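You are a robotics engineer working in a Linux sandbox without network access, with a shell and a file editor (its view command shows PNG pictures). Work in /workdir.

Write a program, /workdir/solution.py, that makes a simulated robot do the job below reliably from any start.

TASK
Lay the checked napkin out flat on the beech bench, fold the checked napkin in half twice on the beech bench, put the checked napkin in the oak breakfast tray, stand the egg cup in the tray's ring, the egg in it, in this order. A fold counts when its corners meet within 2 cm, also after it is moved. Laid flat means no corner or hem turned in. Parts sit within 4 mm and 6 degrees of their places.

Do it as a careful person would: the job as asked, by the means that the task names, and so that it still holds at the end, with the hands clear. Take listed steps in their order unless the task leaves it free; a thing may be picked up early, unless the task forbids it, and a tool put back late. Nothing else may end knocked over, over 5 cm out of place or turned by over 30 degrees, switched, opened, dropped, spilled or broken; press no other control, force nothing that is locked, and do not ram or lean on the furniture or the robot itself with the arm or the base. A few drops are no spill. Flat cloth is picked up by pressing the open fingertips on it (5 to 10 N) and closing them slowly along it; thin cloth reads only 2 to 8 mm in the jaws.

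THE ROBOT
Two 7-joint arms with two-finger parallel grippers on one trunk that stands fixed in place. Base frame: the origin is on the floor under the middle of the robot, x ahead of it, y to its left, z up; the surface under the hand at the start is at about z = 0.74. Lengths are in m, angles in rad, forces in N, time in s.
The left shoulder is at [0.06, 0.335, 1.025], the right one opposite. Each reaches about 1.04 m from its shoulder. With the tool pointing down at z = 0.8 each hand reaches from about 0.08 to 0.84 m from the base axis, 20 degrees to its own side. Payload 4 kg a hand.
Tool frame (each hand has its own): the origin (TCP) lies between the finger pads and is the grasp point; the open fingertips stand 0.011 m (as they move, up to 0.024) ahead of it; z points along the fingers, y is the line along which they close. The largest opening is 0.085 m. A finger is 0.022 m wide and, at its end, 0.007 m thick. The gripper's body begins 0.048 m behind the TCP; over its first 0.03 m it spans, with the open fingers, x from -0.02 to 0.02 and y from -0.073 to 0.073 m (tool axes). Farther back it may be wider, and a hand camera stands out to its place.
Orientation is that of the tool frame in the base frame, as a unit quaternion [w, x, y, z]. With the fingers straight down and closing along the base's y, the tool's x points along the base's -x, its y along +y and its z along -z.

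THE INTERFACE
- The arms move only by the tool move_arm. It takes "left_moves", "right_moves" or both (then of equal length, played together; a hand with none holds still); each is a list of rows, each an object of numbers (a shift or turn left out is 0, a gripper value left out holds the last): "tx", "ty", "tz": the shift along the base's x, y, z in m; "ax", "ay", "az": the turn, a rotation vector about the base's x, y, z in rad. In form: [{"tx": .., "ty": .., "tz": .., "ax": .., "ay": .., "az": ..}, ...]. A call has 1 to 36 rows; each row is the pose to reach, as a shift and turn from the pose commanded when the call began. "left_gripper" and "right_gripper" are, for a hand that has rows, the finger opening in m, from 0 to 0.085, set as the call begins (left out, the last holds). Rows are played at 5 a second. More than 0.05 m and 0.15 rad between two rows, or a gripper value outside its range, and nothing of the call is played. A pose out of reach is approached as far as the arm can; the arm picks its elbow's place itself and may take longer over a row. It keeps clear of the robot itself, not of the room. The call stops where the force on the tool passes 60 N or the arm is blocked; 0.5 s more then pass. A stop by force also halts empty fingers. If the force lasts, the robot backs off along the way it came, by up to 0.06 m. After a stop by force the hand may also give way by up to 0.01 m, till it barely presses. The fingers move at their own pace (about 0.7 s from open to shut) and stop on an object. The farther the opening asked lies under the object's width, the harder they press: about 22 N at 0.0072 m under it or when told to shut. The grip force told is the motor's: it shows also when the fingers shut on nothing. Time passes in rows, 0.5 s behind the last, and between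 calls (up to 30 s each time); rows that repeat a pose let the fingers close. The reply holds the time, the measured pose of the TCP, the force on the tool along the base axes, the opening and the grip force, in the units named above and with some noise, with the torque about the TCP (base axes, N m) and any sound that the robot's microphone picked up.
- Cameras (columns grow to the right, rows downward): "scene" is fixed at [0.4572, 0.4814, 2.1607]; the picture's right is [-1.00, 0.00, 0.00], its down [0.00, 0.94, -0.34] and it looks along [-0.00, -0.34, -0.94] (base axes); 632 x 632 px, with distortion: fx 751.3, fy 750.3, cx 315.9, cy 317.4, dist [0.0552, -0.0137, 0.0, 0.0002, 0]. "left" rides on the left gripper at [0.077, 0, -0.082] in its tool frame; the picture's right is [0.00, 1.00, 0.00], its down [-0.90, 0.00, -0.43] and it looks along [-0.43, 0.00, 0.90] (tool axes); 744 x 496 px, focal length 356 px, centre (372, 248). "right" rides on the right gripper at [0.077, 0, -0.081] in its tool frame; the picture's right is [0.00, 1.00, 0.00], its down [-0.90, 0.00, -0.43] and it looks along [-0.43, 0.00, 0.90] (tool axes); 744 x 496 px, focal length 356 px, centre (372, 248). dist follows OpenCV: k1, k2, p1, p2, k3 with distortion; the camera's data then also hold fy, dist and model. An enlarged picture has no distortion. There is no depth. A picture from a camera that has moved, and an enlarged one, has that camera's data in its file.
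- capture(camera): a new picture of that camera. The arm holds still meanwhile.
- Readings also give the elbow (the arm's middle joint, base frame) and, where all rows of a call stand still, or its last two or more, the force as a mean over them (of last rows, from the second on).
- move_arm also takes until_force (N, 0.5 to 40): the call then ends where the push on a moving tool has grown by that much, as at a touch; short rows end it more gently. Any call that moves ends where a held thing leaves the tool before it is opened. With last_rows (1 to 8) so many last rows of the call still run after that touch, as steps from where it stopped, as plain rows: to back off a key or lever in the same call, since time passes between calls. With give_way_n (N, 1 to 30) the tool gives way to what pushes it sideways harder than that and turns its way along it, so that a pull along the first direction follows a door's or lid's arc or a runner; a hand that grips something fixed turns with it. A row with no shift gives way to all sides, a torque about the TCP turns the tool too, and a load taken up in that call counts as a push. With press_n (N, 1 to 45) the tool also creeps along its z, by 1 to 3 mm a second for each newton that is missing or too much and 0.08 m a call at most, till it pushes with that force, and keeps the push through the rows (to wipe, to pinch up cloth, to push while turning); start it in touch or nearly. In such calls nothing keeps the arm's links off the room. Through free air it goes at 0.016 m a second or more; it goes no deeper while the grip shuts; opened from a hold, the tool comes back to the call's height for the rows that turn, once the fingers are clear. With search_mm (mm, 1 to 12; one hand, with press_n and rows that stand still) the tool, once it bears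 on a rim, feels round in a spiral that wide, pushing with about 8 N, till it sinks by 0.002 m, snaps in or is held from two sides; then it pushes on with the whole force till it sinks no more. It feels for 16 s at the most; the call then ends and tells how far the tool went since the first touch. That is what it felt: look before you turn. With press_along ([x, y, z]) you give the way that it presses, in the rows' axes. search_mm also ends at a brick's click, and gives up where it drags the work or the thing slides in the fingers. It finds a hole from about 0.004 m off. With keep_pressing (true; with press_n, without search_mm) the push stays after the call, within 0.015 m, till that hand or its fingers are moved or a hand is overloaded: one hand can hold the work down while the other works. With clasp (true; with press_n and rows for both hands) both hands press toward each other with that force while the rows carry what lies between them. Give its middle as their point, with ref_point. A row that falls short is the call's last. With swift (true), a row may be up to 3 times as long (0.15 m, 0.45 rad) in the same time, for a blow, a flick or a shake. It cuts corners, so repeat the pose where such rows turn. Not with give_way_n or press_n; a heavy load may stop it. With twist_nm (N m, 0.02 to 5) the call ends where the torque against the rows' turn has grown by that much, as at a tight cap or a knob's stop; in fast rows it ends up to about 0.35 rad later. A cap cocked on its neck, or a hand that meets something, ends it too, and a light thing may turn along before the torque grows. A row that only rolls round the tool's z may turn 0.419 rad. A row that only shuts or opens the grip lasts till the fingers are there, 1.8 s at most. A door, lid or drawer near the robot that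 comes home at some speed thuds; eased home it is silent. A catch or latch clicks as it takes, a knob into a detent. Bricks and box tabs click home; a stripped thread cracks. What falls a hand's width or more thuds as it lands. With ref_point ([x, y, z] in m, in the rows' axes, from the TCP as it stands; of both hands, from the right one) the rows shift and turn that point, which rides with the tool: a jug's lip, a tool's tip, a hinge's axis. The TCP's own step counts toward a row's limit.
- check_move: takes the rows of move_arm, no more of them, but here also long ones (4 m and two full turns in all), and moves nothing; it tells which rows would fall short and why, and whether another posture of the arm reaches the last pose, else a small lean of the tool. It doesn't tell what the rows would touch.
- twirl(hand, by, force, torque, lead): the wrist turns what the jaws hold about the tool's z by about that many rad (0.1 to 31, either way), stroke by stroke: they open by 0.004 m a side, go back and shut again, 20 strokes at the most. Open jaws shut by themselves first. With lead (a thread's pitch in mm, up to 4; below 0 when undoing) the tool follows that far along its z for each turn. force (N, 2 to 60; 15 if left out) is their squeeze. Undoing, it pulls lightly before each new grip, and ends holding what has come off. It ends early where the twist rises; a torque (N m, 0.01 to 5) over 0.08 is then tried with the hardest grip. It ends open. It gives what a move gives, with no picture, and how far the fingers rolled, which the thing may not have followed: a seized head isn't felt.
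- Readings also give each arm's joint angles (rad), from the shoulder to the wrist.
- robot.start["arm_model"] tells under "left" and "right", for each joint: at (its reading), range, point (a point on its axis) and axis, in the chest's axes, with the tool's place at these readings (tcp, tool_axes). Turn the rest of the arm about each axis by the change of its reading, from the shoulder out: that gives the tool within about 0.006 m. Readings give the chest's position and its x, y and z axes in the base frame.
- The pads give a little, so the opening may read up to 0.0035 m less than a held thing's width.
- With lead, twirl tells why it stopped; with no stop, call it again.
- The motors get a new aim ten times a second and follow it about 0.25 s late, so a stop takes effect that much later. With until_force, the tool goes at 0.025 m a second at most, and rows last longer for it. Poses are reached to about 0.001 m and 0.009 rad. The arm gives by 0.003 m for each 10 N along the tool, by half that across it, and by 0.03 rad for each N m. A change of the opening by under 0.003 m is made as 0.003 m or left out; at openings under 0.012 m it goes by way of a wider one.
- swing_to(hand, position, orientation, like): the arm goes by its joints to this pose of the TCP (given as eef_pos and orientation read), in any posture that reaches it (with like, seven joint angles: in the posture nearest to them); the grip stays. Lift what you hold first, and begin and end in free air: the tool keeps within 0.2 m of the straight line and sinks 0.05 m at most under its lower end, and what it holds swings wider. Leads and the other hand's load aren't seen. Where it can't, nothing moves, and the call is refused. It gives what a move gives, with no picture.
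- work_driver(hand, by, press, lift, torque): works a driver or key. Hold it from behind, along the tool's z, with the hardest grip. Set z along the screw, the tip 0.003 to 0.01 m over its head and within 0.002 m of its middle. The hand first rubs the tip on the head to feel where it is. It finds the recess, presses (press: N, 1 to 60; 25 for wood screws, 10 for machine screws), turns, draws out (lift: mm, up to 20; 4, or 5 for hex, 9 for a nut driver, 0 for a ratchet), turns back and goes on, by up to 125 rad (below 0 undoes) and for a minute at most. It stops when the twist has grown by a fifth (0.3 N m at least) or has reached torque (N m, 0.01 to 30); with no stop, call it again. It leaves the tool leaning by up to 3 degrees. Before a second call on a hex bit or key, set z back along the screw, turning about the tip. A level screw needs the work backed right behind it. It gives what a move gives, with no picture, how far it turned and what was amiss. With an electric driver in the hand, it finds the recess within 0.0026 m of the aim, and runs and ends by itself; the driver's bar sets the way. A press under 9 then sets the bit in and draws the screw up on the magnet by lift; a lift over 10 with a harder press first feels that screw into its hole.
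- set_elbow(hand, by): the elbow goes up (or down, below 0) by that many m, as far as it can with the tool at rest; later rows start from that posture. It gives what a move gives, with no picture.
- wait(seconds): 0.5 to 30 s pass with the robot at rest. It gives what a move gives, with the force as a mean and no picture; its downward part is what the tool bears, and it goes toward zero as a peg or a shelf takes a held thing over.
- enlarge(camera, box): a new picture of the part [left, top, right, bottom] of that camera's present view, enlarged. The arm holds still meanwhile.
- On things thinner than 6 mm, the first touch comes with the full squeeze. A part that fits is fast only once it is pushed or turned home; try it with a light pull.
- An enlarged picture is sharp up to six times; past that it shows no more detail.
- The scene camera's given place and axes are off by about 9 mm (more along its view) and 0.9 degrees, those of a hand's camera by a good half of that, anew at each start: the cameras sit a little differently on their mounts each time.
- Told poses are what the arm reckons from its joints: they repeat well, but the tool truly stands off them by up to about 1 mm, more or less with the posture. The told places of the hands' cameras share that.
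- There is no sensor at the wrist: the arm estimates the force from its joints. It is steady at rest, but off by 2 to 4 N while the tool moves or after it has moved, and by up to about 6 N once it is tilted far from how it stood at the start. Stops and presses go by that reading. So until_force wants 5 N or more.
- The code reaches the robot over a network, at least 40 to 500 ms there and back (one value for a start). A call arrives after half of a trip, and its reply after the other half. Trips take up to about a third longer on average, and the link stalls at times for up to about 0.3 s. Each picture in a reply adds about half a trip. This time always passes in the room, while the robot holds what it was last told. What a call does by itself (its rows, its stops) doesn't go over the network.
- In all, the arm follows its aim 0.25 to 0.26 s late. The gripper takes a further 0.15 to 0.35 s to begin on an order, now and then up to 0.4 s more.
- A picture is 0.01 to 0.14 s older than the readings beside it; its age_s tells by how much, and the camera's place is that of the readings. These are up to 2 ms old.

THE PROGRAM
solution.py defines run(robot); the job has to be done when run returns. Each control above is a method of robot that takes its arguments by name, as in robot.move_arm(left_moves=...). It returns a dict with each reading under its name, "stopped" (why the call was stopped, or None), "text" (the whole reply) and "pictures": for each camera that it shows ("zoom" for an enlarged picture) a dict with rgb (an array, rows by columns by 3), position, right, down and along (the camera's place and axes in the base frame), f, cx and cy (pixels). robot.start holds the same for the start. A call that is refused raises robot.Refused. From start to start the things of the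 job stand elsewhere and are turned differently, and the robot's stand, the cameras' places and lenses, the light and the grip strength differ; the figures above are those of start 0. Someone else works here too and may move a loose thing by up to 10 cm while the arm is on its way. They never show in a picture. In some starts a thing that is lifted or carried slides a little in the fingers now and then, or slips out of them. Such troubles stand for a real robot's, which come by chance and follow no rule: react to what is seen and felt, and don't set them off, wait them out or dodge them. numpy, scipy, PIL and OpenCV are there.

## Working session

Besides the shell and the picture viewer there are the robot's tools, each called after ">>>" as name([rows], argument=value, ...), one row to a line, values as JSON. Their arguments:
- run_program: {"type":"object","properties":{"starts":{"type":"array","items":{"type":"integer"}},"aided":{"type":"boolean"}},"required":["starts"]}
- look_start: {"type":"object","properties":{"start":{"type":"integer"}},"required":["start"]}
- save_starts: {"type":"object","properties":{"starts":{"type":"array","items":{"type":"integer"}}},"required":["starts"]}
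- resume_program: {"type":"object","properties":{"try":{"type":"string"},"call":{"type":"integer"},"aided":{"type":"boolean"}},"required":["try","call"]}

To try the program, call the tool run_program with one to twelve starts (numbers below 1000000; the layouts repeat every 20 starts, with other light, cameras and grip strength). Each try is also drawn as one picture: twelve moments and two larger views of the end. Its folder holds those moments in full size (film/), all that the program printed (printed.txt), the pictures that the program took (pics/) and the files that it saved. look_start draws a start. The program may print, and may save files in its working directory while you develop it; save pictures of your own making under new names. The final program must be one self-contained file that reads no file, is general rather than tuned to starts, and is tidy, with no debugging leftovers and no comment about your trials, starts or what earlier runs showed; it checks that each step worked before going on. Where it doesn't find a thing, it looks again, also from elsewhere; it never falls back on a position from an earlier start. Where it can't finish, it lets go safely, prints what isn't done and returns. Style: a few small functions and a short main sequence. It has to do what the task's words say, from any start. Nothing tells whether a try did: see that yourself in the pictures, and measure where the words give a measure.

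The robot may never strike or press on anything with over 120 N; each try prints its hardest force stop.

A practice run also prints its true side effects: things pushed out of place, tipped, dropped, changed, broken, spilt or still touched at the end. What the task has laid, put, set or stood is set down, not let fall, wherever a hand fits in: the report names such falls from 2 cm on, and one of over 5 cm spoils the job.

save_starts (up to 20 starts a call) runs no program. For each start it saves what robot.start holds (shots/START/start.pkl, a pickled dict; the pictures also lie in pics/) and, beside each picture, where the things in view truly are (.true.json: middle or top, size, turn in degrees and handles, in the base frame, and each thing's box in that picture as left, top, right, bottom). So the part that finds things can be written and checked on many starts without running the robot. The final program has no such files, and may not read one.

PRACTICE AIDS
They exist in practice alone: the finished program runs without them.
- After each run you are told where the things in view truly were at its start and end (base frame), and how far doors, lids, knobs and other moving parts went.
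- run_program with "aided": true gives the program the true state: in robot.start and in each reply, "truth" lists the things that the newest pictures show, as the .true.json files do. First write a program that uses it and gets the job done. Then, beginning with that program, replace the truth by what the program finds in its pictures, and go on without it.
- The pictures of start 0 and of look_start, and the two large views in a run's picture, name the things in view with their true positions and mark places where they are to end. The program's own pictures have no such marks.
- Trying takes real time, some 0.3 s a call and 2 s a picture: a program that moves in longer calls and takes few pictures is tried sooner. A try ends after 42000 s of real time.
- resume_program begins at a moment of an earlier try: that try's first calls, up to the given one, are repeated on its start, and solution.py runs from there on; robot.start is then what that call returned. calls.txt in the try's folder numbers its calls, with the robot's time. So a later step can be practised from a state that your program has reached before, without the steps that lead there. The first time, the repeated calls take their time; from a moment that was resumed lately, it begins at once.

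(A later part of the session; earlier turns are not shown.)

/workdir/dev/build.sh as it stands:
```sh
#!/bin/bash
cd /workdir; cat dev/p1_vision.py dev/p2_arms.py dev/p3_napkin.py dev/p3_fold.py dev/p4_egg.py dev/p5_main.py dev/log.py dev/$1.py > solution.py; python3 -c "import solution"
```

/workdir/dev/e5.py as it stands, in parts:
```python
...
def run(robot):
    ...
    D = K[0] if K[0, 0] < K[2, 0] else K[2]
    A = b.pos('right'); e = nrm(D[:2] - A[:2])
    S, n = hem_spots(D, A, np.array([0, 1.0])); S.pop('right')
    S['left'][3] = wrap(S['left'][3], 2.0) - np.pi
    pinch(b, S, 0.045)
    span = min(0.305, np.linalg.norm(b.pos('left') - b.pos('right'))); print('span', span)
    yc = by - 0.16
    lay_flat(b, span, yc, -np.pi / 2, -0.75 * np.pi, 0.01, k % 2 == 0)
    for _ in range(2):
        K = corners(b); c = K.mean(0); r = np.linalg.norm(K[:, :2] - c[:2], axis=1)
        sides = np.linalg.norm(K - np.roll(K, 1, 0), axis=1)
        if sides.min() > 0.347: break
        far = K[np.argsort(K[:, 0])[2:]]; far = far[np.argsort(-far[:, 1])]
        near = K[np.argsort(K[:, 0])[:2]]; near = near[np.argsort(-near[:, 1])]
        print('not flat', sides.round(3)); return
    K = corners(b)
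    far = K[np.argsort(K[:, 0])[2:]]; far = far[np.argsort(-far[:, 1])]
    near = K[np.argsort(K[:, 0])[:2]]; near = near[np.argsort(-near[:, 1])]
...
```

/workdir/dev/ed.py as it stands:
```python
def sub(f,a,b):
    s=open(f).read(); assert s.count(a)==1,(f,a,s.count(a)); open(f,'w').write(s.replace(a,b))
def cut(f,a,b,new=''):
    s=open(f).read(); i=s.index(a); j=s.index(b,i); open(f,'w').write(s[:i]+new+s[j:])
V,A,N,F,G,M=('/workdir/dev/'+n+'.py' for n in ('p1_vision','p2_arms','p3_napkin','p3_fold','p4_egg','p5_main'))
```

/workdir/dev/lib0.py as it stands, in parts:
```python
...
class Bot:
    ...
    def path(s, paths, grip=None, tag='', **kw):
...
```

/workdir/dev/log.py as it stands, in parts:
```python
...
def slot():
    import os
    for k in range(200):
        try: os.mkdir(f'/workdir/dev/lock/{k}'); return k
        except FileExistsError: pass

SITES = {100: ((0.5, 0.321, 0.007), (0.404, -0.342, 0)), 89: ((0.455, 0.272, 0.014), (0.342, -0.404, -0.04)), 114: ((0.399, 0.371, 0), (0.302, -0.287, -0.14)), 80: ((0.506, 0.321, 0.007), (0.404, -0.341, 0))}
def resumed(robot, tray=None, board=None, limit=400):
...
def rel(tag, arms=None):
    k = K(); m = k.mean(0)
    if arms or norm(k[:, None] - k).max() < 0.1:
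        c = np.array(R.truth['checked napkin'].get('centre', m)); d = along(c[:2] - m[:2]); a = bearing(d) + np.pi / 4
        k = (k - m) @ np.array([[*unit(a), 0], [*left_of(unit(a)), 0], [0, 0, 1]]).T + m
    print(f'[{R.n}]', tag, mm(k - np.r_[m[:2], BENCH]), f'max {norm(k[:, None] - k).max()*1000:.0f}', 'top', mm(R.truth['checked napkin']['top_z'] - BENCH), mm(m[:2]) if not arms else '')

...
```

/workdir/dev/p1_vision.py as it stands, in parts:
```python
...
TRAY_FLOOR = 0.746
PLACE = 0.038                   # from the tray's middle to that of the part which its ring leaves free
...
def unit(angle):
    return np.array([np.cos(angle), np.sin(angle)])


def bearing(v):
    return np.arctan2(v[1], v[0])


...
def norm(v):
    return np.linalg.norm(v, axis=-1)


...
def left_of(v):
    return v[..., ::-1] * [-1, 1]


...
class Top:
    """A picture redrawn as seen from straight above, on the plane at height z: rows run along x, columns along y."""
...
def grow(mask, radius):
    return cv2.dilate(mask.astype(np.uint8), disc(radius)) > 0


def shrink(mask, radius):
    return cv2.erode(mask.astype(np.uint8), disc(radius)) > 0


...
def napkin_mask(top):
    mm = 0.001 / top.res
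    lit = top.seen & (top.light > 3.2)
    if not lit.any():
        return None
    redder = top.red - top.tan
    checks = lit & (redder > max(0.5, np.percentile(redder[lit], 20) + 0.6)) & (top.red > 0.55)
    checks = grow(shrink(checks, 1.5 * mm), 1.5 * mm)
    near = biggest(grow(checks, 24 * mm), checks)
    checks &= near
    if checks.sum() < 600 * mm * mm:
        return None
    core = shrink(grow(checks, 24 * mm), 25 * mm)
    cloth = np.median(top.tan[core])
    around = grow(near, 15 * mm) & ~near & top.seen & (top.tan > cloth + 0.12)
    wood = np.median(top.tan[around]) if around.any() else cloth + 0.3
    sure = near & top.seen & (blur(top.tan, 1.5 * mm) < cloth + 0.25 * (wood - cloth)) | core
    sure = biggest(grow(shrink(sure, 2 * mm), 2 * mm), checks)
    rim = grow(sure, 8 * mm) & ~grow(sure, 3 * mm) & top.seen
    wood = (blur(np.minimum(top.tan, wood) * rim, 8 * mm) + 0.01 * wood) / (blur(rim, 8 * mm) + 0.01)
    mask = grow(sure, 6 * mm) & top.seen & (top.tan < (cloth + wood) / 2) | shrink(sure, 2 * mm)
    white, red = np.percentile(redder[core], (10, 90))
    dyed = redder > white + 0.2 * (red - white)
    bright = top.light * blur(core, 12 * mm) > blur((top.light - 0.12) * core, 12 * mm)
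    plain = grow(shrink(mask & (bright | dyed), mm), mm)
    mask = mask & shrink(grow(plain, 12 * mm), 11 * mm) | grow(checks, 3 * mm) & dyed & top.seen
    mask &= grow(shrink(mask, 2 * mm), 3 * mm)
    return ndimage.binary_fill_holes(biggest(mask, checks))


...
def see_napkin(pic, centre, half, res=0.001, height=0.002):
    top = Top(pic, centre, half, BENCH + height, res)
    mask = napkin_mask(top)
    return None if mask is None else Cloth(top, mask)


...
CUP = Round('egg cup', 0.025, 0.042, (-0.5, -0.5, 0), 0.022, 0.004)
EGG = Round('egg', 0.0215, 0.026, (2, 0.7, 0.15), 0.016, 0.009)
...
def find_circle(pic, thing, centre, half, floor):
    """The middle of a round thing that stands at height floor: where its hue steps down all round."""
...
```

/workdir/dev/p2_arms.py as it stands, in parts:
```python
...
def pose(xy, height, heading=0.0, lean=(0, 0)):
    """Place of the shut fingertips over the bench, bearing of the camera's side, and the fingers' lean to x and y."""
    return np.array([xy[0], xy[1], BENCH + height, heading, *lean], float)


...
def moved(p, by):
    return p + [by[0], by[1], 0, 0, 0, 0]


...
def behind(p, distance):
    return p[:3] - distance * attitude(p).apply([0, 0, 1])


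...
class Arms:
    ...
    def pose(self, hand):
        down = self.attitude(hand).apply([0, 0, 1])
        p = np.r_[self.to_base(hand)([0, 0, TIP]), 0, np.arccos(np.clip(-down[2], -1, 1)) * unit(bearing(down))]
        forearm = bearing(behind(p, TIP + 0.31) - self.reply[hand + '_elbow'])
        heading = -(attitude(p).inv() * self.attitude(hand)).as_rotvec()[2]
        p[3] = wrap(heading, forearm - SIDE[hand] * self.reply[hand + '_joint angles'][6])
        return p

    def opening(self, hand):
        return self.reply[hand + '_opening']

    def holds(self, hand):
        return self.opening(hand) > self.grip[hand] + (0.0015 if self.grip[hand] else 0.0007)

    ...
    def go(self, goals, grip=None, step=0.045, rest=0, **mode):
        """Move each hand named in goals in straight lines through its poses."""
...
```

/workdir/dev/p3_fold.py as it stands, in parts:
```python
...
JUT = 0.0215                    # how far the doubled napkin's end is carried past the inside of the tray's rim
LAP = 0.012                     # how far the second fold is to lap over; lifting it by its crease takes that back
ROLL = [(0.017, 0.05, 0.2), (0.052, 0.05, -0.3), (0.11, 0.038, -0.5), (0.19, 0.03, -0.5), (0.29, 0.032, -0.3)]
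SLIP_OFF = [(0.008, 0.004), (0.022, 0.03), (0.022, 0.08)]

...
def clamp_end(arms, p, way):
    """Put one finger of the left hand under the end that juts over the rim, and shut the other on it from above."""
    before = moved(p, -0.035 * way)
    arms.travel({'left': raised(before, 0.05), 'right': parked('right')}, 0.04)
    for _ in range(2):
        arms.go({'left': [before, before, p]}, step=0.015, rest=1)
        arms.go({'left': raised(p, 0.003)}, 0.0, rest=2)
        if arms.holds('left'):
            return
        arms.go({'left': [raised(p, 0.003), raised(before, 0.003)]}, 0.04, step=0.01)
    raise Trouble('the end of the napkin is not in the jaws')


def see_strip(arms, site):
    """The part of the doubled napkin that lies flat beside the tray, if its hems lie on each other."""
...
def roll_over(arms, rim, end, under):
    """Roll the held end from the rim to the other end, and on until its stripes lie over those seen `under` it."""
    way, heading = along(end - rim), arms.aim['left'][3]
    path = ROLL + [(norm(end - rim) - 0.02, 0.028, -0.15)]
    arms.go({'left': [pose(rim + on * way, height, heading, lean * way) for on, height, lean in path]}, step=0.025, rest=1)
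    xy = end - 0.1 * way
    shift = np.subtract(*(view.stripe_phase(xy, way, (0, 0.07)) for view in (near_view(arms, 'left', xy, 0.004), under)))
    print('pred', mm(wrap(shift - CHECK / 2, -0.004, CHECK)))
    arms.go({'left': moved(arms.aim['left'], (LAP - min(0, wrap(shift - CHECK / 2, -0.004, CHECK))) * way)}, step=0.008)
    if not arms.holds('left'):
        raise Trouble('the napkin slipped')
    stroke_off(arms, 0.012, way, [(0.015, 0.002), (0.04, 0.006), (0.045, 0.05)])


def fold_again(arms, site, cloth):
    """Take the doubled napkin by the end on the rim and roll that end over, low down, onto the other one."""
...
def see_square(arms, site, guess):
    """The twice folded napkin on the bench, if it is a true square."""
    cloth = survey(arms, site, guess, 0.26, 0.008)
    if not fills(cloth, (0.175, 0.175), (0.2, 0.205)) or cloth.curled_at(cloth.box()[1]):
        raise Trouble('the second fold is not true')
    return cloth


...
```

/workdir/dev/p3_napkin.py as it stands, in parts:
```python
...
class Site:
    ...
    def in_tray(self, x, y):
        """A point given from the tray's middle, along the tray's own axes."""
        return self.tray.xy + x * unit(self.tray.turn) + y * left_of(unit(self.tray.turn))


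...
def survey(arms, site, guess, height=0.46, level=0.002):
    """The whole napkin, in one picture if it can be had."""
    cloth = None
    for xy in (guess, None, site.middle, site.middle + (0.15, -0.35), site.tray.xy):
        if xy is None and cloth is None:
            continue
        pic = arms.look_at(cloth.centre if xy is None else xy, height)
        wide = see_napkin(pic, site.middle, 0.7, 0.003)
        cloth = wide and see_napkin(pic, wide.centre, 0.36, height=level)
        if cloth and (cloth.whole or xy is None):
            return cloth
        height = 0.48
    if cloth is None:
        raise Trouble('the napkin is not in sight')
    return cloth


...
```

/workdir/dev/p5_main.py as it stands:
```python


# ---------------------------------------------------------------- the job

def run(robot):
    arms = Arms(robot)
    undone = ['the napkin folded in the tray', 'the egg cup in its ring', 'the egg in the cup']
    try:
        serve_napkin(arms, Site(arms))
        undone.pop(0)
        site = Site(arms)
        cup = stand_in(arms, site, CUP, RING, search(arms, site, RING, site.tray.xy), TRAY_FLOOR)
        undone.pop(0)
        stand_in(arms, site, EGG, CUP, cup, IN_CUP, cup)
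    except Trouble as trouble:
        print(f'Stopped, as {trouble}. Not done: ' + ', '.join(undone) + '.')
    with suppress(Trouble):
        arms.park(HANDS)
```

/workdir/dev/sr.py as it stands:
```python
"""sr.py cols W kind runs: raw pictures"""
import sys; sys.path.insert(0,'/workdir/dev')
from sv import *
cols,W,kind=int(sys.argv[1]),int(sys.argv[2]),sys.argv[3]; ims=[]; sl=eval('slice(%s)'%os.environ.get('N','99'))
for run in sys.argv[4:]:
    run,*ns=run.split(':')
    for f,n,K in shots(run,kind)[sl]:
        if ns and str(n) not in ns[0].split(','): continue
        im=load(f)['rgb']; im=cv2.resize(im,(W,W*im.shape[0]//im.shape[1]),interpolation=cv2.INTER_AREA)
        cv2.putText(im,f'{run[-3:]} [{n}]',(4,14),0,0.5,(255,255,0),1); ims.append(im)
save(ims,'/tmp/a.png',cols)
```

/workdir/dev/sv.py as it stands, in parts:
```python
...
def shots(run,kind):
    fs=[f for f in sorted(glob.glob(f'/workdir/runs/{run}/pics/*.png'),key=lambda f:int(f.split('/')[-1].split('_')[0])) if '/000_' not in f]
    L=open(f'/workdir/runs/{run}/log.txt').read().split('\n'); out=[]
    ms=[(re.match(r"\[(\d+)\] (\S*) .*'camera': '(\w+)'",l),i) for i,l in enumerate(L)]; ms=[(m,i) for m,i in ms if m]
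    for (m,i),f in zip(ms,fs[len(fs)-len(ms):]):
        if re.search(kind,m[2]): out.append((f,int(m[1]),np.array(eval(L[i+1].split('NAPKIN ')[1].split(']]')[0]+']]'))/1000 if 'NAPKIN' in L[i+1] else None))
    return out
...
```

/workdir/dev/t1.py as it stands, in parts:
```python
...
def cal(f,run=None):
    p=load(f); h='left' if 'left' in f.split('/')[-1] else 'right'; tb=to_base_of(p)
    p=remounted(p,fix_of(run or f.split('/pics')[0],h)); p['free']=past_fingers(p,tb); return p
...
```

View /tmp/b.png

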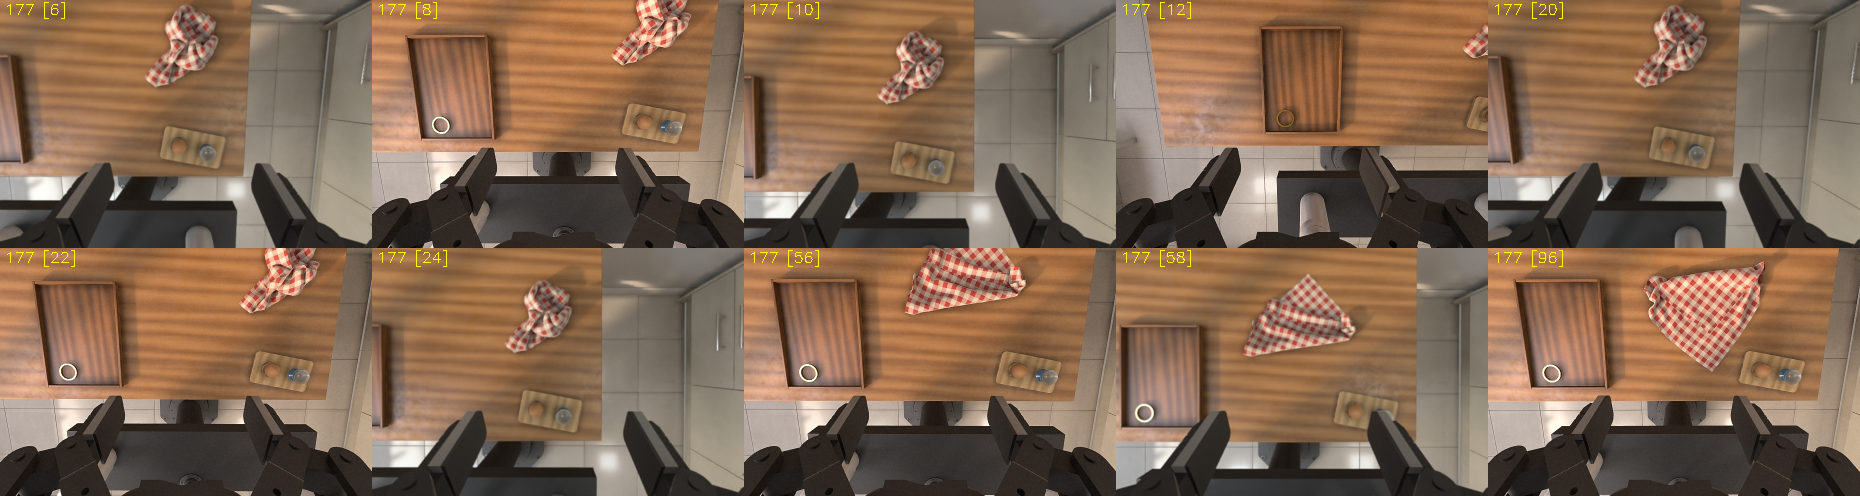

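View /tmp/a.png

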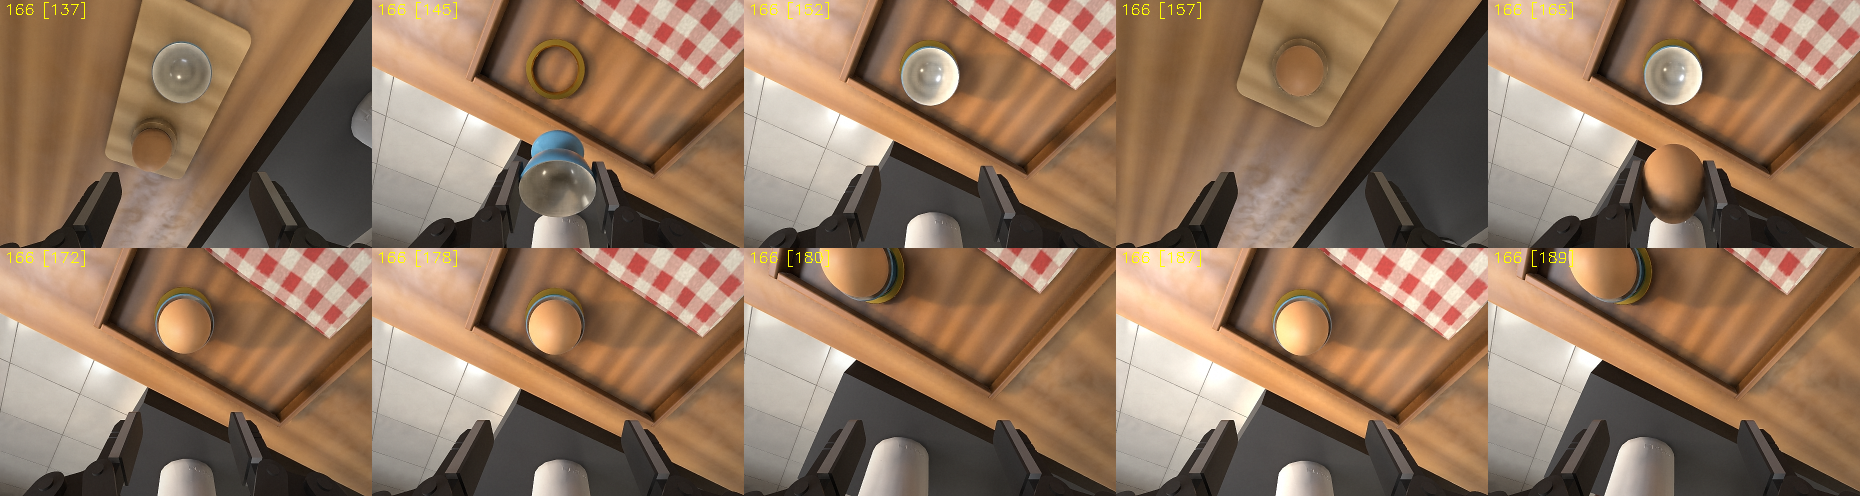

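```bash
cd /workdir/dev; cat t1.py | head -60; cat > t26.py <<'E'
import sys; sys.path.insert(0,'/workdir/dev')
from sv import *
for run in sorted(glob.glob('/workdir/runs/250_*')):
    run=run.split('/')[-1]
    for f,n,K in shots(run,'survey')[:1 if '177' not in run else 8]:
        p=cal(f); o=[]
        for res in (0.003,0.002,0.001):
            top=Top(p,(0.6,-0.1),0.5,res=res); mm=0.001/res
            lit = top.seen & (top.light > 3.2); redder = top.red - top.tan
            base=np.percentile(redder[lit], 20); v=np.sort(redder[lit])[::-1]
            checks = lit & (redder > max(0.5, base + 0.6)) & (top.red > 0.55)
            c2 = grow(shrink(checks, 1.5 * mm), 1.5 * mm)
            o.append(f'base {base:.2f} med {np.median(redder[lit]):.2f} top {v[int(600*mm*mm)]:.2f} {v[int(3000*mm*mm)]:.2f} n {checks.sum()/mm/mm:.0f} {c2.sum()/mm/mm:.0f}')
        print(run[-3:],n,f[-9:-4],' | '.join(o))
for s,xy in ((166,(0.288,0.474)),(160,(0.388,0.376)),(177,(0.388,0.423)),(161,(0.387,0.475)),(163,(0.386,0.422))):
  for f,n,K in shots(f'250_start{s}','sight')[1:9]:
    p=cal(f); print(s,n,[(t.name,((c.xy-xy)*1000).round().tolist(),round(float(c.match),2)) for t,fl in ((CUP,TRAY_FLOOR),(EGG,TRAY_FLOOR+0.02),(EGG,TRAY_FLOOR)) for c in [find_circle(p,t,np.array(xy),0.11,fl)]])
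E
python3 t26.py
```

```text
import sys; sys.path.insert(0,'/workdir/dev')
from p1_vision import *; from ld import *
import pickle, os
def to_base_of(pic):
    A=axes(pic); ty=A[0]; tx=-0.9026*A[1]-0.4305*A[2]; tz=np.cross(tx,ty)
    T=np.array([tx,ty,tz]); o=pic['position']-np.array([0.077,0,-0.0815])@T
    return lambda p: o+p@T
FIX={}
def fix_of(run,h):
    if (run,h) not in FIX:
        p=load(sorted(glob.glob(f'{run}/pics/*_{h}.png'))[0]); FIX[run,h]=mount_error(p,to_base_of(p))
    return FIX[run,h]
def cal(f,run=None):
    p=load(f); h='left' if 'left' in f.split('/')[-1] else 'right'; tb=to_base_of(p)
    p=remounted(p,fix_of(run or f.split('/pics')[0],h)); p['free']=past_fingers(p,tb); return p
def centre_of(p):
    c=p['position'][:2]+p['along'][:2]*(0.74-p['position'][2])/p['along'][2]
    t=Top(p,c,0.5,res=0.002); m=napkin_mask(t)
    if m is None: return c
    ij=np.argwhere(m); return t.xy((ij.min(0)+ij.max(0))/2)
def draw(c,label,size=380):
    t=c.top; im=(t.rgb*(0.45+0.55*t.seen[...,None])).astype(np.uint8); P=lambda xy: tuple(((xy-t.origin)/t.res)[::-1].round().astype(int).tolist())
    im=np.ascontiguousarray(im); cv2.polylines(im,[np.array([P(e) for e in c.edge])],True,(0,255,255),1)
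    for h in c.hems(): cv2.line(im,P(h.ends[0]),P(h.ends[1]),(0,0,255),2)
    im=np.ascontiguousarray(im[::-1,::-1]); n=len(im); k=size/n; im=cv2.resize(im,(size,size),interpolation=cv2.INTER_AREA); Q=lambda xy: tuple(int(k*(n-1-v)) for v in P(xy))
    for k_ in c.tips: cv2.circle(im,Q(k_.xy),4,(0,255,0) if k_.match>0.62 else (255,0,255),1); cv2.putText(im,f'{k_.match:.2f}',Q(k_.xy),0,0.4,(255,255,255),1)
    for h in c.hems(): cv2.putText(im,f'{norm(h.ends[0]-h.ends[1])*1000:.0f}',Q(0.6*h.ends[0]+0.4*h.ends[1]+[0,0.02]),0,0.4,(255,255,0),1)
    cv2.putText(im,label,(3,12),0,0.42,(255,255,0),1); return im
if __name__=='__main__':
    ims=[]
    for f in sys.argv[3:]:
        p=cal(f); c=see_napkin(p,centre_of(p),float(sys.argv[2]))
        if c: ims.append(draw(c,f.replace('/pics','')[5:-4]))
    save(ims,'/tmp/a.png',int(sys.argv[1]))
160 6 right base -0.08 med -0.04 top 0.65 0.46 n 2106 1170 | base -0.08 med -0.04 top 0.72 0.51 n 2876 2532 | base -0.08 med -0.04 top 0.76 0.56 n 3539 3193
161 6 right base -0.06 med -0.02 top 0.75 0.56 n 3402 2511 | base -0.06 med -0.02 top 0.81 0.64 n 4504 4000 | base -0.06 med -0.02 top 0.84 0.70 n 5343 4881
162 6 right base -0.10 med -0.05 top 0.66 0.45 n 2214 1215 | base -0.10 med -0.05 top 0.74 0.51 n 3048 2612 | base -0.10 med -0.05 top 0.79 0.55 n 3568 3198
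163 6 right base -0.08 med -0.04 top 0.69 0.48 n 2412 1395 | base -0.08 med -0.04 top 0.75 0.53 n 3204 2828 | base -0.08 med -0.04 top 0.79 0.59 n 3927 3540
164 7 right base -0.07 med -0.03 top 0.73 0.49 n 2259 1683 | base -0.07 med -0.03 top 0.79 0.55 n 3224 2828 | base -0.07 med -0.03 top 0.83 0.61 n 3954 3601
165 6 right base -0.11 med -0.06 top 0.66 0.45 n 2313 1557 | base -0.11 med -0.06 top 0.72 0.50 n 3036 2680 | base -0.11 med -0.06 top 0.76 0.55 n 3648 3237
166 6 right base -0.12 med -0.08 top 0.59 0.38 n 1251 414 | base -0.12 med -0.08 top 0.65 0.43 n 1912 1644 | base -0.12 med -0.08 top 0.69 0.46 n 2522 2143
169 8 right base -0.09 med -0.05 top 0.70 0.49 n 2466 1674 | base -0.09 med -0.05 top 0.76 0.55 n 3496 3068 | base -0.09 med -0.05 top 0.81 0.60 n 4151 3649
172 7 right base -0.03 med 0.01 top 0.81 0.57 n 3087 2340 | base -0.03 med 0.01 top 0.88 0.64 n 3820 3448 | base -0.03 med 0.01 top 0.93 0.70 n 4468 4037
174 7 right base -0.06 med -0.02 top 0.78 0.58 n 3744 2340 | base -0.06 med -0.02 top 0.85 0.67 n 4968 4396 | base -0.06 med -0.02 top 0.89 0.75 n 5907 5313
177 6 right base -0.09 med -0.04 top 0.63 0.39 n 1413 828 | base -0.09 med -0.04 top 0.70 0.43 n 2088 1848 | base -0.09 med -0.04 top 0.74 0.46 n 2485 2224
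177 8 _left base -0.08 med -0.04 top 0.67 0.44 n 1962 1377 | base -0.08 med -0.04 top 0.74 0.50 n 2720 2352 | base -0.08 med -0.04 top 0.79 0.56 n 3380 2834
177 10 right base -0.10 med -0.05 top 0.60 0.37 n 1449 963 | base -0.10 med -0.05 top 0.67 0.41 n 1944 1728 | base -0.10 med -0.05 top 0.72 0.44 n 2289 2053
177 12 _left base -0.08 med -0.05 top 0.45 0.15 n 369 225 | base -0.08 med -0.05 top 0.50 0.14 n 552 428 | base -0.08 med -0.05 top 0.55 0.15 n 682 628
177 20 right base -0.09 med -0.04 top 0.64 0.39 n 1449 810 | base -0.09 med -0.04 top 0.70 0.43 n 2104 1856 | base -0.09 med -0.04 top 0.75 0.47 n 2526 2261
177 22 _left base -0.08 med -0.04 top 0.67 0.45 n 1917 1233 | base -0.08 med -0.04 top 0.75 0.50 n 2744 2320 | base -0.08 med -0.04 top 0.79 0.56 n 3439 2826
177 24 right base -0.10 med -0.06 top 0.60 0.37 n 1413 936 | base -0.10 med -0.06 top 0.67 0.40 n 1904 1680 | base -0.10 med -0.06 top 0.72 0.43 n 2288 2069
177 56 _left base -0.07 med -0.03 top 0.80 0.67 n 6318 4680 | base -0.07 med -0.03 top 0.84 0.75 n 8008 7496 | base -0.07 med -0.03 top 0.87 0.80 n 9153 8544
179 7 right base -0.08 med -0.04 top 0.74 0.55 n 3744 2673 | base -0.08 med -0.04 top 0.80 0.64 n 4772 4244 | base -0.08 med -0.04 top 0.83 0.71 n 5820 5170
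166 145 [('egg cup', [-63.0, -39.0], 0.78), ('egg', [7.0, 2.0], 0.98), ('egg', [-10.0, -93.0], 0.77)]
166 152 [('egg cup', [0.0, 0.0], 1.0), ('egg', [-2.0, -55.0], 0.69), ('egg', [-11.0, -64.0], 0.82)]
166 157 [('egg cup', [-115.0, -115.0], 0.0), ('egg', [-115.0, -115.0], 0.0), ('egg', [-115.0, -115.0], 0.0)]
166 165 [('egg cup', [0.0, -0.0], 1.0), ('egg', [-2.0, -55.0], 0.7), ('egg', [-10.0, -64.0], 0.85)]
166 172 [('egg cup', [-0.0, -1.0], 0.65), ('egg', [-0.0, 0.0], 0.77), ('egg', [-10.0, -65.0], 0.83)]
166 178 [('egg cup', [-0.0, -1.0], 0.67), ('egg', [-1.0, 0.0], 0.76), ('egg', [-10.0, -67.0], 0.84)]
166 180 [('egg cup', [79.0, -106.0], 0.42), ('egg', [-2.0, -90.0], 0.65), ('egg', [-12.0, -76.0], 0.74)]
166 187 [('egg cup', [0.0, -1.0], 0.75), ('egg', [-2.0, -56.0], 0.72), ('egg', [-10.0, -64.0], 0.83)]
160 219 [('egg cup', [-15.0, 25.0], 0.47), ('egg', [-60.0, -26.0], 0.75), ('egg', [-68.0, -29.0], 0.62)]
160 226 [('egg cup', [-1.0, -1.0], 1.0), ('egg', [-14.0, -96.0], 0.76), ('egg', [-13.0, -103.0], 0.75)]
160 232 [('egg cup', [-115.0, -115.0], 0.0), ('egg', [-115.0, -115.0], 0.0), ('egg', [-115.0, -115.0], 0.0)]
160 240 [('egg cup', [-2.0, -1.0], 1.0), ('egg', [-83.0, -19.0], 0.76), ('egg', [-94.0, -25.0], 0.78)]
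160 247 [('egg cup', [-1.0, 2.0], 0.65), ('egg', [-1.0, 1.0], 1.0), ('egg', [0.0, -2.0], 1.0)]
177 286 [('egg cup', [-15.0, -111.0], 0.42), ('egg', [-60.0, -32.0], 0.61), ('egg', [-17.0, -96.0], 0.64)]
177 293 [('egg cup', [1.0, -0.0], 1.0), ('egg', [-1.0, -58.0], 0.85), ('egg', [-4.0, -47.0], 0.75)]
177 298 [('egg cup', [-115.0, -115.0], 0.0), ('egg', [-115.0, -115.0], 0.0), ('egg', [-115.0, -115.0], 0.0)]
177 306 [('egg cup', [0.0, -0.0], 1.0), ('egg', [5.0, -57.0], 0.87), ('egg', [7.0, -64.0], 0.76)]
177 313 [('egg cup', [-8.0, 29.0], 0.59), ('egg', [0.0, -0.0], 1.0), ('egg', [0.0, -5.0], 0.95)]
161 243 [('egg cup', [-65.0, -27.0], 0.72), ('egg', [6.0, -0.0], 1.0), ('egg', [42.0, -95.0], 0.65)]
161 250 [('egg cup', [-0.0, 0.0], 1.0), ('egg', [-19.0, -40.0], 0.63), ('egg', [42.0, -94.0], 0.6)]
161 255 [('egg cup', [-115.0, -115.0], 0.0), ('egg', [-115.0, -115.0], 0.0), ('egg', [-115.0, -115.0], 0.0)]
161 263 [('egg cup', [-0.0, 0.0], 1.0), ('egg', [-18.0, -40.0], 0.64), ('egg', [-94.0, -57.0], 0.64)]
161 270 [('egg cup', [-1.0, -0.0], 0.73), ('egg', [-1.0, -0.0], 1.0), ('egg', [-1.0, -5.0], 1.0)]
163 158 [('egg cup', [-70.0, -20.0], 0.45), ('egg', [28.0, -80.0], 0.61), ('egg', [35.0, -92.0], 0.62)]
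163 165 [('egg cup', [-1.0, -1.0], 1.0), ('egg', [27.0, -103.0], 0.59), ('egg', [-16.0, -96.0], 0.64)]
163 170 [('egg cup', [-115.0, -115.0], 0.0), ('egg', [-115.0, -115.0], 0.0), ('egg', [-115.0, -115.0], 0.0)]
163 178 [('egg cup', [-0.0, -1.0], 1.0), ('egg', [-19.0, -34.0], 0.66), ('egg', [-106.0, -54.0], 0.64)]
163 185 [('egg cup', [-1.0, -1.0], 0.71), ('egg', [-0.0, -1.0], 1.0), ('egg', [-3.0, -6.0], 1.0)]
```

```bash
cd /workdir/dev; cp p3_fold.py p3_fold_v3.py; python3 - <<'E'
from ed import *
sub(N,"see_napkin(pic, site.middle, 0.7, 0.003)","see_napkin(pic, site.middle, 0.7, 0.002)")
sub(V,"checks.sum() < 600 * mm * mm","checks.sum() < 400 * mm * mm")
cut(F,"ROLL = [","SLIP_OFF",'''# The second fold: distance gone, swerve toward the free corner, height, and the lean and turn of the fingers.
# The swerve peels the end over from the held corner on, so that the free one is not left behind.
ROLL = [(0.017, 0.005, 0.046, 0.2, 0.1), (0.05, 0.018, 0.04, -0.3, 0.35), (0.09, 0.032, 0.03, -0.5, 0.55),
        (0.14, 0.03, 0.028, -0.5, 0.4), (0.2, 0.012, 0.03, -0.5, 0.12), (0.29, 0, 0.032, -0.3, 0)]
''')
cut(F,"    path = ROLL + [","    xy = end - 0.1 * way",'''    path = ROLL + [(norm(end - rim) - 0.02, 0, 0.028, -0.15, 0)]
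    arms.go({'left': [pose(rim + on * way + aside * left_of(way), height, heading + turn, lean * unit(bearing(way) + turn))
                      for on, aside, height, lean, turn in path]}, step=0.025, rest=1)
''')
E
cat > x57.py <<'E'

def run(robot):
    v = slot(); print('variant', v); SITES[160] = ((0.505, 0.32, 0), (0.405, -0.34, 0)); SITES[164] = ((0.505, 0.47, 0), (0.411, -0.189, -0.09)); SITES[165] = ((0.505, 0.37, 0), (0.404, -0.305, -0.14))
    arms, site = resumed(robot)
    exec(open('/workdir/dev/var.py').read(), globals() | dict(v=v, G=globals(), arms=arms))
    fold_again(arms, site, see_strip(arms, site))
    try: see_square(arms, site, site.in_tray(PLACE, -0.39))
    except Trouble as e: print(e)
    rel('square')
E
echo pass > var.py; rm -rf lock; mkdir lock; ./build.sh x57
cat > t27.py <<'E'
import sys; sys.path.insert(0,'/workdir/dev')
from sv import *
for s,xy in ((166,(0.288,0.474)),(160,(0.388,0.376)),(177,(0.388,0.423)),(161,(0.387,0.475)),(163,(0.386,0.422))):
  for f,n,K in [shots(f'250_start{s}','sight')[i] for i in (1,2,4,5)]:
    p=cal(f); print(s,n,[(t.name,((c.xy-xy)*1000).round().tolist(),round(float(c.match),2)) for t,fl in ((CUP,TRAY_FLOOR),(EGG,TRAY_FLOOR+0.02)) for c in [find_circle(p,t,np.array(xy),0.012,fl)]])
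E
python3 t27.py
```

```text
166 145 [('egg cup', [9.0, -5.0], 0.37), ('egg', [7.0, 3.0], 1.0)]
166 152 [('egg cup', [0.0, -0.0], 1.0), ('egg', [7.0, 5.0], 0.05)]
166 165 [('egg cup', [0.0, -0.0], 1.0), ('egg', [8.0, 4.0], 0.07)]
166 172 [('egg cup', [0.0, -0.0], 0.65), ('egg', [-1.0, -0.0], 0.83)]
160 219 [('egg cup', [-9.0, -9.0], 0.15), ('egg', [-3.0, -7.0], 0.3)]
160 226 [('egg cup', [-1.0, -1.0], 1.0), ('egg', [-14.0, 13.0], 0.13)]
160 240 [('egg cup', [-2.0, -1.0], 1.0), ('egg', [-12.0, 13.0], -0.13)]
160 247 [('egg cup', [-1.0, 1.0], 0.71), ('egg', [-1.0, 1.0], 1.0)]
177 286 [('egg cup', [3.0, -5.0], 0.29), ('egg', [-4.0, 0.0], 0.69)]
177 293 [('egg cup', [1.0, -0.0], 1.0), ('egg', [-8.0, -1.0], 0.13)]
177 306 [('egg cup', [0.0, -0.0], 1.0), ('egg', [-12.0, 13.0], -0.13)]
177 313 [('egg cup', [-0.0, -1.0], 0.33), ('egg', [0.0, 0.0], 1.0)]
161 243 [('egg cup', [-6.0, 0.0], 0.24), ('egg', [6.0, -0.0], 0.94)]
161 250 [('egg cup', [-0.0, 0.0], 1.0), ('egg', [9.0, 2.0], -0.06)]
161 263 [('egg cup', [-0.0, 0.0], 1.0), ('egg', [9.0, 1.0], -0.06)]
161 270 [('egg cup', [-1.0, -0.0], 0.63), ('egg', [-0.0, 0.0], 1.0)]
163 158 [('egg cup', [5.0, -4.0], 0.18), ('egg', [-2.0, -1.0], 0.57)]
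163 165 [('egg cup', [-1.0, -1.0], 1.0), ('egg', [-13.0, 14.0], -0.03)]
163 178 [('egg cup', [-0.0, -1.0], 1.0), ('egg', [8.0, 5.0], 0.01)]
163 185 [('egg cup', [-0.0, -2.0], 0.76), ('egg', [-0.0, -1.0], 1.0)]
```

>>> resume_program(try="250_start160", call=72, aided=true)

```text
start 160: the program ran to its end; ended at 237 s after 35 calls; force stops 0; side effects: none; picture: runs/251_start160/film.png
truly, at the start (base frame, m): checked napkin middle [0.657, -0.38, 0.758], its own corners [[0.707, -0.352, 0.74], [0.75, -0.432, 0.742], [0.629, -0.442, 0.74], [0.566, -0.247, 0.741]], 27% lying open; beech bench top [0.685, 0.14, 0.74], turned -90.0 degrees; oak breakfast tray top [0.543, 0.32, 0.746], turned -90.0 degrees; egg cup middle [0.405, -0.385, 0.771], turned 0.0 degrees; boiled egg middle [0.405, -0.295, 0.777], turned 0.0 degrees; oak breakfast tray middle [0.505, 0.32, 0.751], turned -90.0 degrees; egg board middle [0.405, -0.34, 0.752], turned 0.0 degrees
truly, at the end (base frame, m): checked napkin middle [0.542, -0.06, 0.743], its own corners [[0.451, -0.139, 0.743], [0.451, -0.156, 0.741], [0.453, -0.154, 0.742], [0.452, -0.14, 0.741]], 25% lying open; beech bench top [0.685, 0.14, 0.74], turned -90.0 degrees; oak breakfast tray top [0.543, 0.32, 0.746], turned -90.0 degrees; egg cup middle [0.405, -0.385, 0.771], turned 0.0 degrees; boiled egg middle [0.405, -0.295, 0.777], turned 0.0 degrees; oak breakfast tray middle [0.505, 0.32, 0.751], turned -90.0 degrees; egg board middle [0.405, -0.34, 0.752], turned 0.0 degrees
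variant 0
extent [189 297] 0.97
jut 16
pred 7
lap 21
[21] t=211 seen 0.26 extent [187 194] 1.0
[35] t=236 seen 0.25 extent [183 187] 1.01
[35] square [8 1 3|-9 1 1|-7 -1 2|7 0 1] max 17 top 17 [452 -147]
```

```bash
cd /workdir/dev; python3 - <<'E'
from ed import *
sub(F,"""    for _ in range(2):
        arms.go({'left': [before, before, p]}""","""    for least in (TWO_LAYERS, TWO_LAYERS, TWO_LAYERS / 2):
        arms.go({'left': [before, before, p]}""")
sub(F,"""        if arms.holds('left'):
            return
""","""        if arms.opening('left') > least:
            return
""")
sub(F,"""0.04, step=0.01)
    raise""","""0.04, step=0.01)
        p = moved(p, 0.002 * way)
    raise""")
sub(F,"LAP = 0.012 ","TWO_LAYERS = 0.00175            # the jaws read more than this on two layers of the cloth\nLAP = 0.012 ")
E
./build.sh x57
```

```text
(no output)
```

>>> resume_program(try="250_start165", call=75, aided=true)

```text
start 165: the program ran to its end; ended at 228 s after 39 calls; force stops 0; side effects: none; picture: runs/252_start165/film.png
truly, at the start (base frame, m): checked napkin middle [0.669, -0.277, 0.758], its own corners [[0.713, -0.242, 0.741], [0.757, -0.342, 0.742], [0.645, -0.37, 0.741], [0.58, -0.162, 0.741]], 27% lying open; beech bench top [0.685, 0.19, 0.74], turned -90.0 degrees; oak breakfast tray top [0.543, 0.37, 0.746], turned -90.0 degrees; egg cup middle [0.398, -0.35, 0.771], turned -8.0 degrees; boiled egg middle [0.411, -0.261, 0.777], turned -8.0 degrees; oak breakfast tray middle [0.505, 0.37, 0.751], turned -90.0 degrees; egg board middle [0.404, -0.305, 0.752], turned -8.0 degrees
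truly, at the end (base frame, m): checked napkin middle [0.54, -0.016, 0.743], its own corners [[0.455, -0.097, 0.742], [0.45, -0.115, 0.741], [0.45, -0.107, 0.744], [0.457, -0.097, 0.741]], 26% lying open; beech bench top [0.685, 0.19, 0.74], turned -90.0 degrees; oak breakfast tray top [0.543, 0.369, 0.746], turned -90.0 degrees; egg cup middle [0.398, -0.35, 0.771], turned -8.0 degrees; boiled egg middle [0.411, -0.261, 0.777], turned -8.0 degrees; oak breakfast tray middle [0.505, 0.369, 0.751], turned -90.0 degrees; egg board middle [0.404, -0.305, 0.752], turned -8.0 degrees
variant 1
extent [188 299] 0.99
jut 16
pred 1
lap 19
~l [25] t=205 seen 0.26 extent [194 189] 0.99
[39] t=228 seen 0.25 extent [189 188] 1.0
[39] square [7 -2 2|-11 3 1|-3 3 4|7 -4 1] max 19 top 19 [453 -104]
```

>>> resume_program(try="250_start164", call=75, aided=true)

```text
start 164: the program ran to its end; ended at 220 s after 21 calls; force stops 0; side effects: none; picture: runs/253_start164/film.png
truly, at the start (base frame, m): checked napkin middle [0.65, -0.148, 0.761], its own corners [[0.682, -0.119, 0.741], [0.749, -0.198, 0.747], [0.635, -0.221, 0.764], [0.526, -0.049, 0.743]], 21% lying open; beech bench top [0.685, 0.29, 0.74], turned -90.0 degrees; oak breakfast tray top [0.543, 0.47, 0.746], turned -90.0 degrees; egg cup middle [0.408, -0.234, 0.771], turned -5.0 degrees; boiled egg middle [0.366, -0.156, 0.777], turned -52.0 degrees; egg board middle [0.411, -0.189, 0.752], turned -5.0 degrees; oak breakfast tray middle [0.505, 0.47, 0.751], turned -90.0 degrees
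truly, at the end (base frame, m): checked napkin middle [0.535, 0.081, 0.743], its own corners [[0.447, -0.002, 0.741], [0.441, -0.009, 0.748], [0.442, -0.013, 0.749], [0.449, 0.0, 0.741]], 26% lying open; beech bench top [0.685, 0.29, 0.74], turned -90.0 degrees; oak breakfast tray top [0.543, 0.47, 0.746], turned -90.0 degrees; egg cup middle [0.408, -0.234, 0.771], turned -5.0 degrees; boiled egg middle [0.366, -0.156, 0.777], turned -52.0 degrees; egg board middle [0.411, -0.189, 0.752], turned -5.0 degrees
variant 2
extent [191 298] 0.97
jut 16
pred -1
lap 13
[21] t=219 seen 0.26 extent [193 192] 0.97
[21] square [4 -2 1|-3 4 8|-7 3 9|6 -4 1] max 17 top 17 [445 -6]
```

```bash
cd /workdir/dev; python3 sr.py 5 372 'roll_over|survey|^\w*>?fold_again>look' 251_start160 252_start165 253_start164; grep -A1 clamp_end ../runs/252_start165/log.txt | cut -c1-170
```

```text
[9] clamp_end>travel>go t=173.1 real=10 {'left_moves': 13, 'right_moves': 13, 'left_gripper': 0.04, 'right_gripper': 0.04}  l [0.4874, 0.2985, 0.8315] F[1.1, 2.1, 3.4] o0
      NAPKIN [[453, -100, 745], [450, 265, 765], [452, 265, 758], [455, -99, 741]] 0.5 0.767
[10] fold_again>clamp_end>go t=175.4 real=14 {'left_moves': 9}  l [0.486, 0.2636, 0.7826] F[-0.1, 1.8, 1.4] o0.0406 g0.2 q[-0.9, 1.2, -0.8, 1.7, -0.2, 0.8, 0.5] | r [0.42
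      NAPKIN [[453, -100, 745], [450, 261, 768], [453, 262, 761], [455, -99, 741]] 0.5 0.77
[11] fold_again>clamp_end>go t=176.6 real=19 {'left_moves': 3, 'left_gripper': 0.0}  l [0.487, 0.2637, 0.7846] F[0.1, 0.5, 1.1] o0.0016 g34.4 q[-0.9, 1.3, -0.8, 1.7, -0.2
      NAPKIN [[453, -100, 745], [449, 242, 775], [453, 245, 772], [455, -99, 741]] 0.49 0.775
[12] fold_again>clamp_end>go t=178.3 real=23 {'left_moves': 5, 'left_gripper': 0.04}  l [0.4862, 0.2989, 0.7854] F[-0.1, -0.2, 1.8] o0.0403 g0.1 q[-1.0, 1.2, -0.8, 1.7, -
      NAPKIN [[453, -100, 745], [449, 259, 766], [454, 257, 765], [455, -99, 741]] 0.5 0.768
[13] fold_again>clamp_end>go t=180.0 real=24 {'left_moves': 6}  l [0.4861, 0.2614, 0.7817] F[1.3, 3.0, 1.6] o0.0403 g0.0 q[-0.9, 1.3, -0.8, 1.7, -0.2, 0.8, 0.5] | r [0.42
      NAPKIN [[453, -100, 745], [449, 259, 766], [454, 257, 765], [455, -99, 741]] 0.5 0.768
[14] fold_again>clamp_end>go t=181.2 real=27 {'left_moves': 3, 'left_gripper': 0.0}  l [0.4872, 0.2618, 0.7848] F[1.2, 2.0, 0.9] o0.0019 g34.6 q[-0.9, 1.3, -0.8, 1.7, -0.
      NAPKIN [[453, -100, 745], [449, 251, 778], [454, 250, 775], [455, -99, 741]] 0.49 0.778
```

View /tmp/a.png

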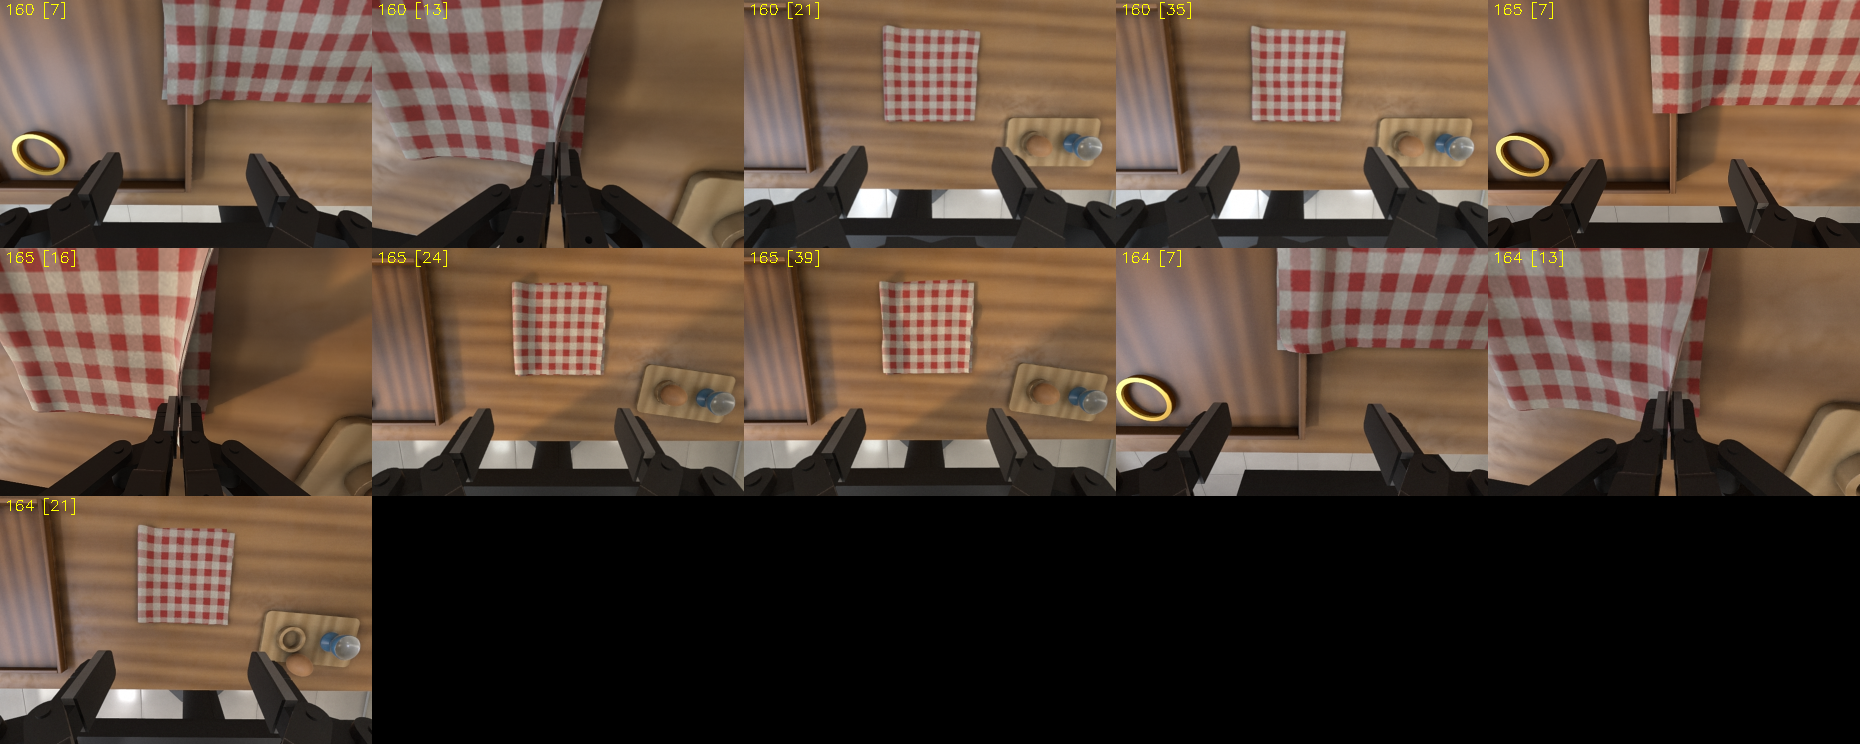

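```bash
cd /workdir/dev; cat > t28.py <<'E'
import sys,re,numpy as np
f=lambda b: np.array(eval(b.split('NAPKIN ')[1].split(']]')[0]+']]'))
for r in sys.argv[1:]:
    L=open(r+'/log.txt').read().split('\n'); P=open(r+'/printed.txt').read(); J=re.findall(r'jut (\S+)\s+pred (\S+)\s+lap (\S+)',P); k=-1; o=[]; last=''
    for i,a in enumerate(L[:-1]):
        m=re.match(r'\[(\d+)\] (\S*)',a)
        if not m or 'NAPKIN' not in L[i+1]: continue
        K=f(L[i+1]); tag=None
        if 'clamp_end>travel' in a:
            idx=np.argsort(-K[:,1]); top=idx[:2][np.argsort(-K[idx[:2],2])]; bot=idx[2:]; k+=1; o.append(f'\n{r[-12:]} {J[k] if k<len(J) else ""}')
        if 'roll_over>stroke_off>go' in a: tag='roll'
        if 'crease>stroke_off>go' in a: tag='crease'
        if 'carry>stroke_off>go' in a: tag='tray'
        if tag: o.append(f'{tag} {(K[bot,1].mean()-K[top,1]).round().astype(int).tolist()} x{(K[top,0]-K[bot,0].mean()).round().astype(int).tolist()} max{np.linalg.norm(K[:,None]-K,axis=-1).max():.0f}')
    print(*o,end='')
E
python3 t28.py ../runs/219_* ../runs/25[0-3]_*
```

```text
219_start141 ('16', '-5', '17') roll [18, 16] x[-2, 0] max18 tray [2, 2] x[-4, -2] max5
219_start142 
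219_start143 ('14', '8', '22') roll [25, 20] x[-2, 13] max31 crease [17, 11] x[-3, 13] max26 tray [4, 0] x[-4, 4] max18
219_start144 ('16', '3', '18') roll [7, -2] x[-12, -8] max16 crease [6, -14] x[-12, -8] max22
219_start145  roll [18, 16] x[-2, -2] max19 tray [6, 4] x[-4, -6] max10
219_start147 ('16', '-3', '12') roll [8, 6] x[-8, -8] max12 tray [3, 0] x[-4, -3] max6
219_start149 ('13', '1', '12') roll [10, 10] x[-2, -2] max12 tray [0, -2] x[-4, -6] max7
219_start150 ('14', '1', '10') roll [9, 8] x[-10, -6] max14 tray [2, 1] x[-8, -7] max10
219_start151 ('17', '-2', '17') roll [18, 16] x[-2, 2] max20 tray [3, 3] x[-6, -2] max7
219_start153 ('19', '2', '18') roll [19, 15] x[-2, 2] max20 tray [4, 2] x[-6, -2] max7
250_start160 ('16', '6', '18') roll [22, 23] x[4, 6] max24 
250_start160 ('17', '0', '17') roll [12, 7] x[-3, -3] max15 tray [2, -4] x[-1, -1] max6
250_start161 ('20', '6', '18') roll [12, 6] x[-6, 4] max14 tray [2, -6] x[0, 6] max11
250_start162 ('13', '11', '13') roll [22, 0] x[2, 8] max32
250_start163 ('12', '5', '19') roll [22, 17] x[0, -2] max25 crease [17, 11] x[-1, -2] max20 tray [4, -1] x[-4, -7] max8
250_start164 ('14', '-1', '14') roll [8, 14] x[-6, -4] max19 
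250_start164 ('19', '-7', '27') roll [-1, 10] x[-2, -6] max15 
250_start164 ('19', '-12', '25') roll [18, 4] x[-8, -6] max21 crease [13, -6] x[-10, -8] max22
250_start165 ('17', '3', '4') roll [9, -282] x[0, -62] max297 
250_start165 ('16', '9', '26') roll [6, -8] x[0, 18] max28
250_start166 ('19', '-3', '14') roll [14, 12] x[-5, -1] max17 tray [1, -1] x[-6, -5] max7
250_start174 ('18', '5', '7') roll [8, -286] x[6, -52] max300
250_start177 ('8', '-4', '15') roll [14, 12] x[-4, -4] max16 tray [2, 0] x[-2, -2] max4
251_start160 ('16', '7', '21') roll [24, 24] x[0, 2] max25 crease [16, 14] x[0, 2] max17
252_start165 ('16', '1', '19') roll [22, 14] x[-8, -7] max24 crease [18, 10] x[-6, -6] max19
253_start164 ('16', '-1', '13') roll [8, 12] x[-7, -6] max17
```

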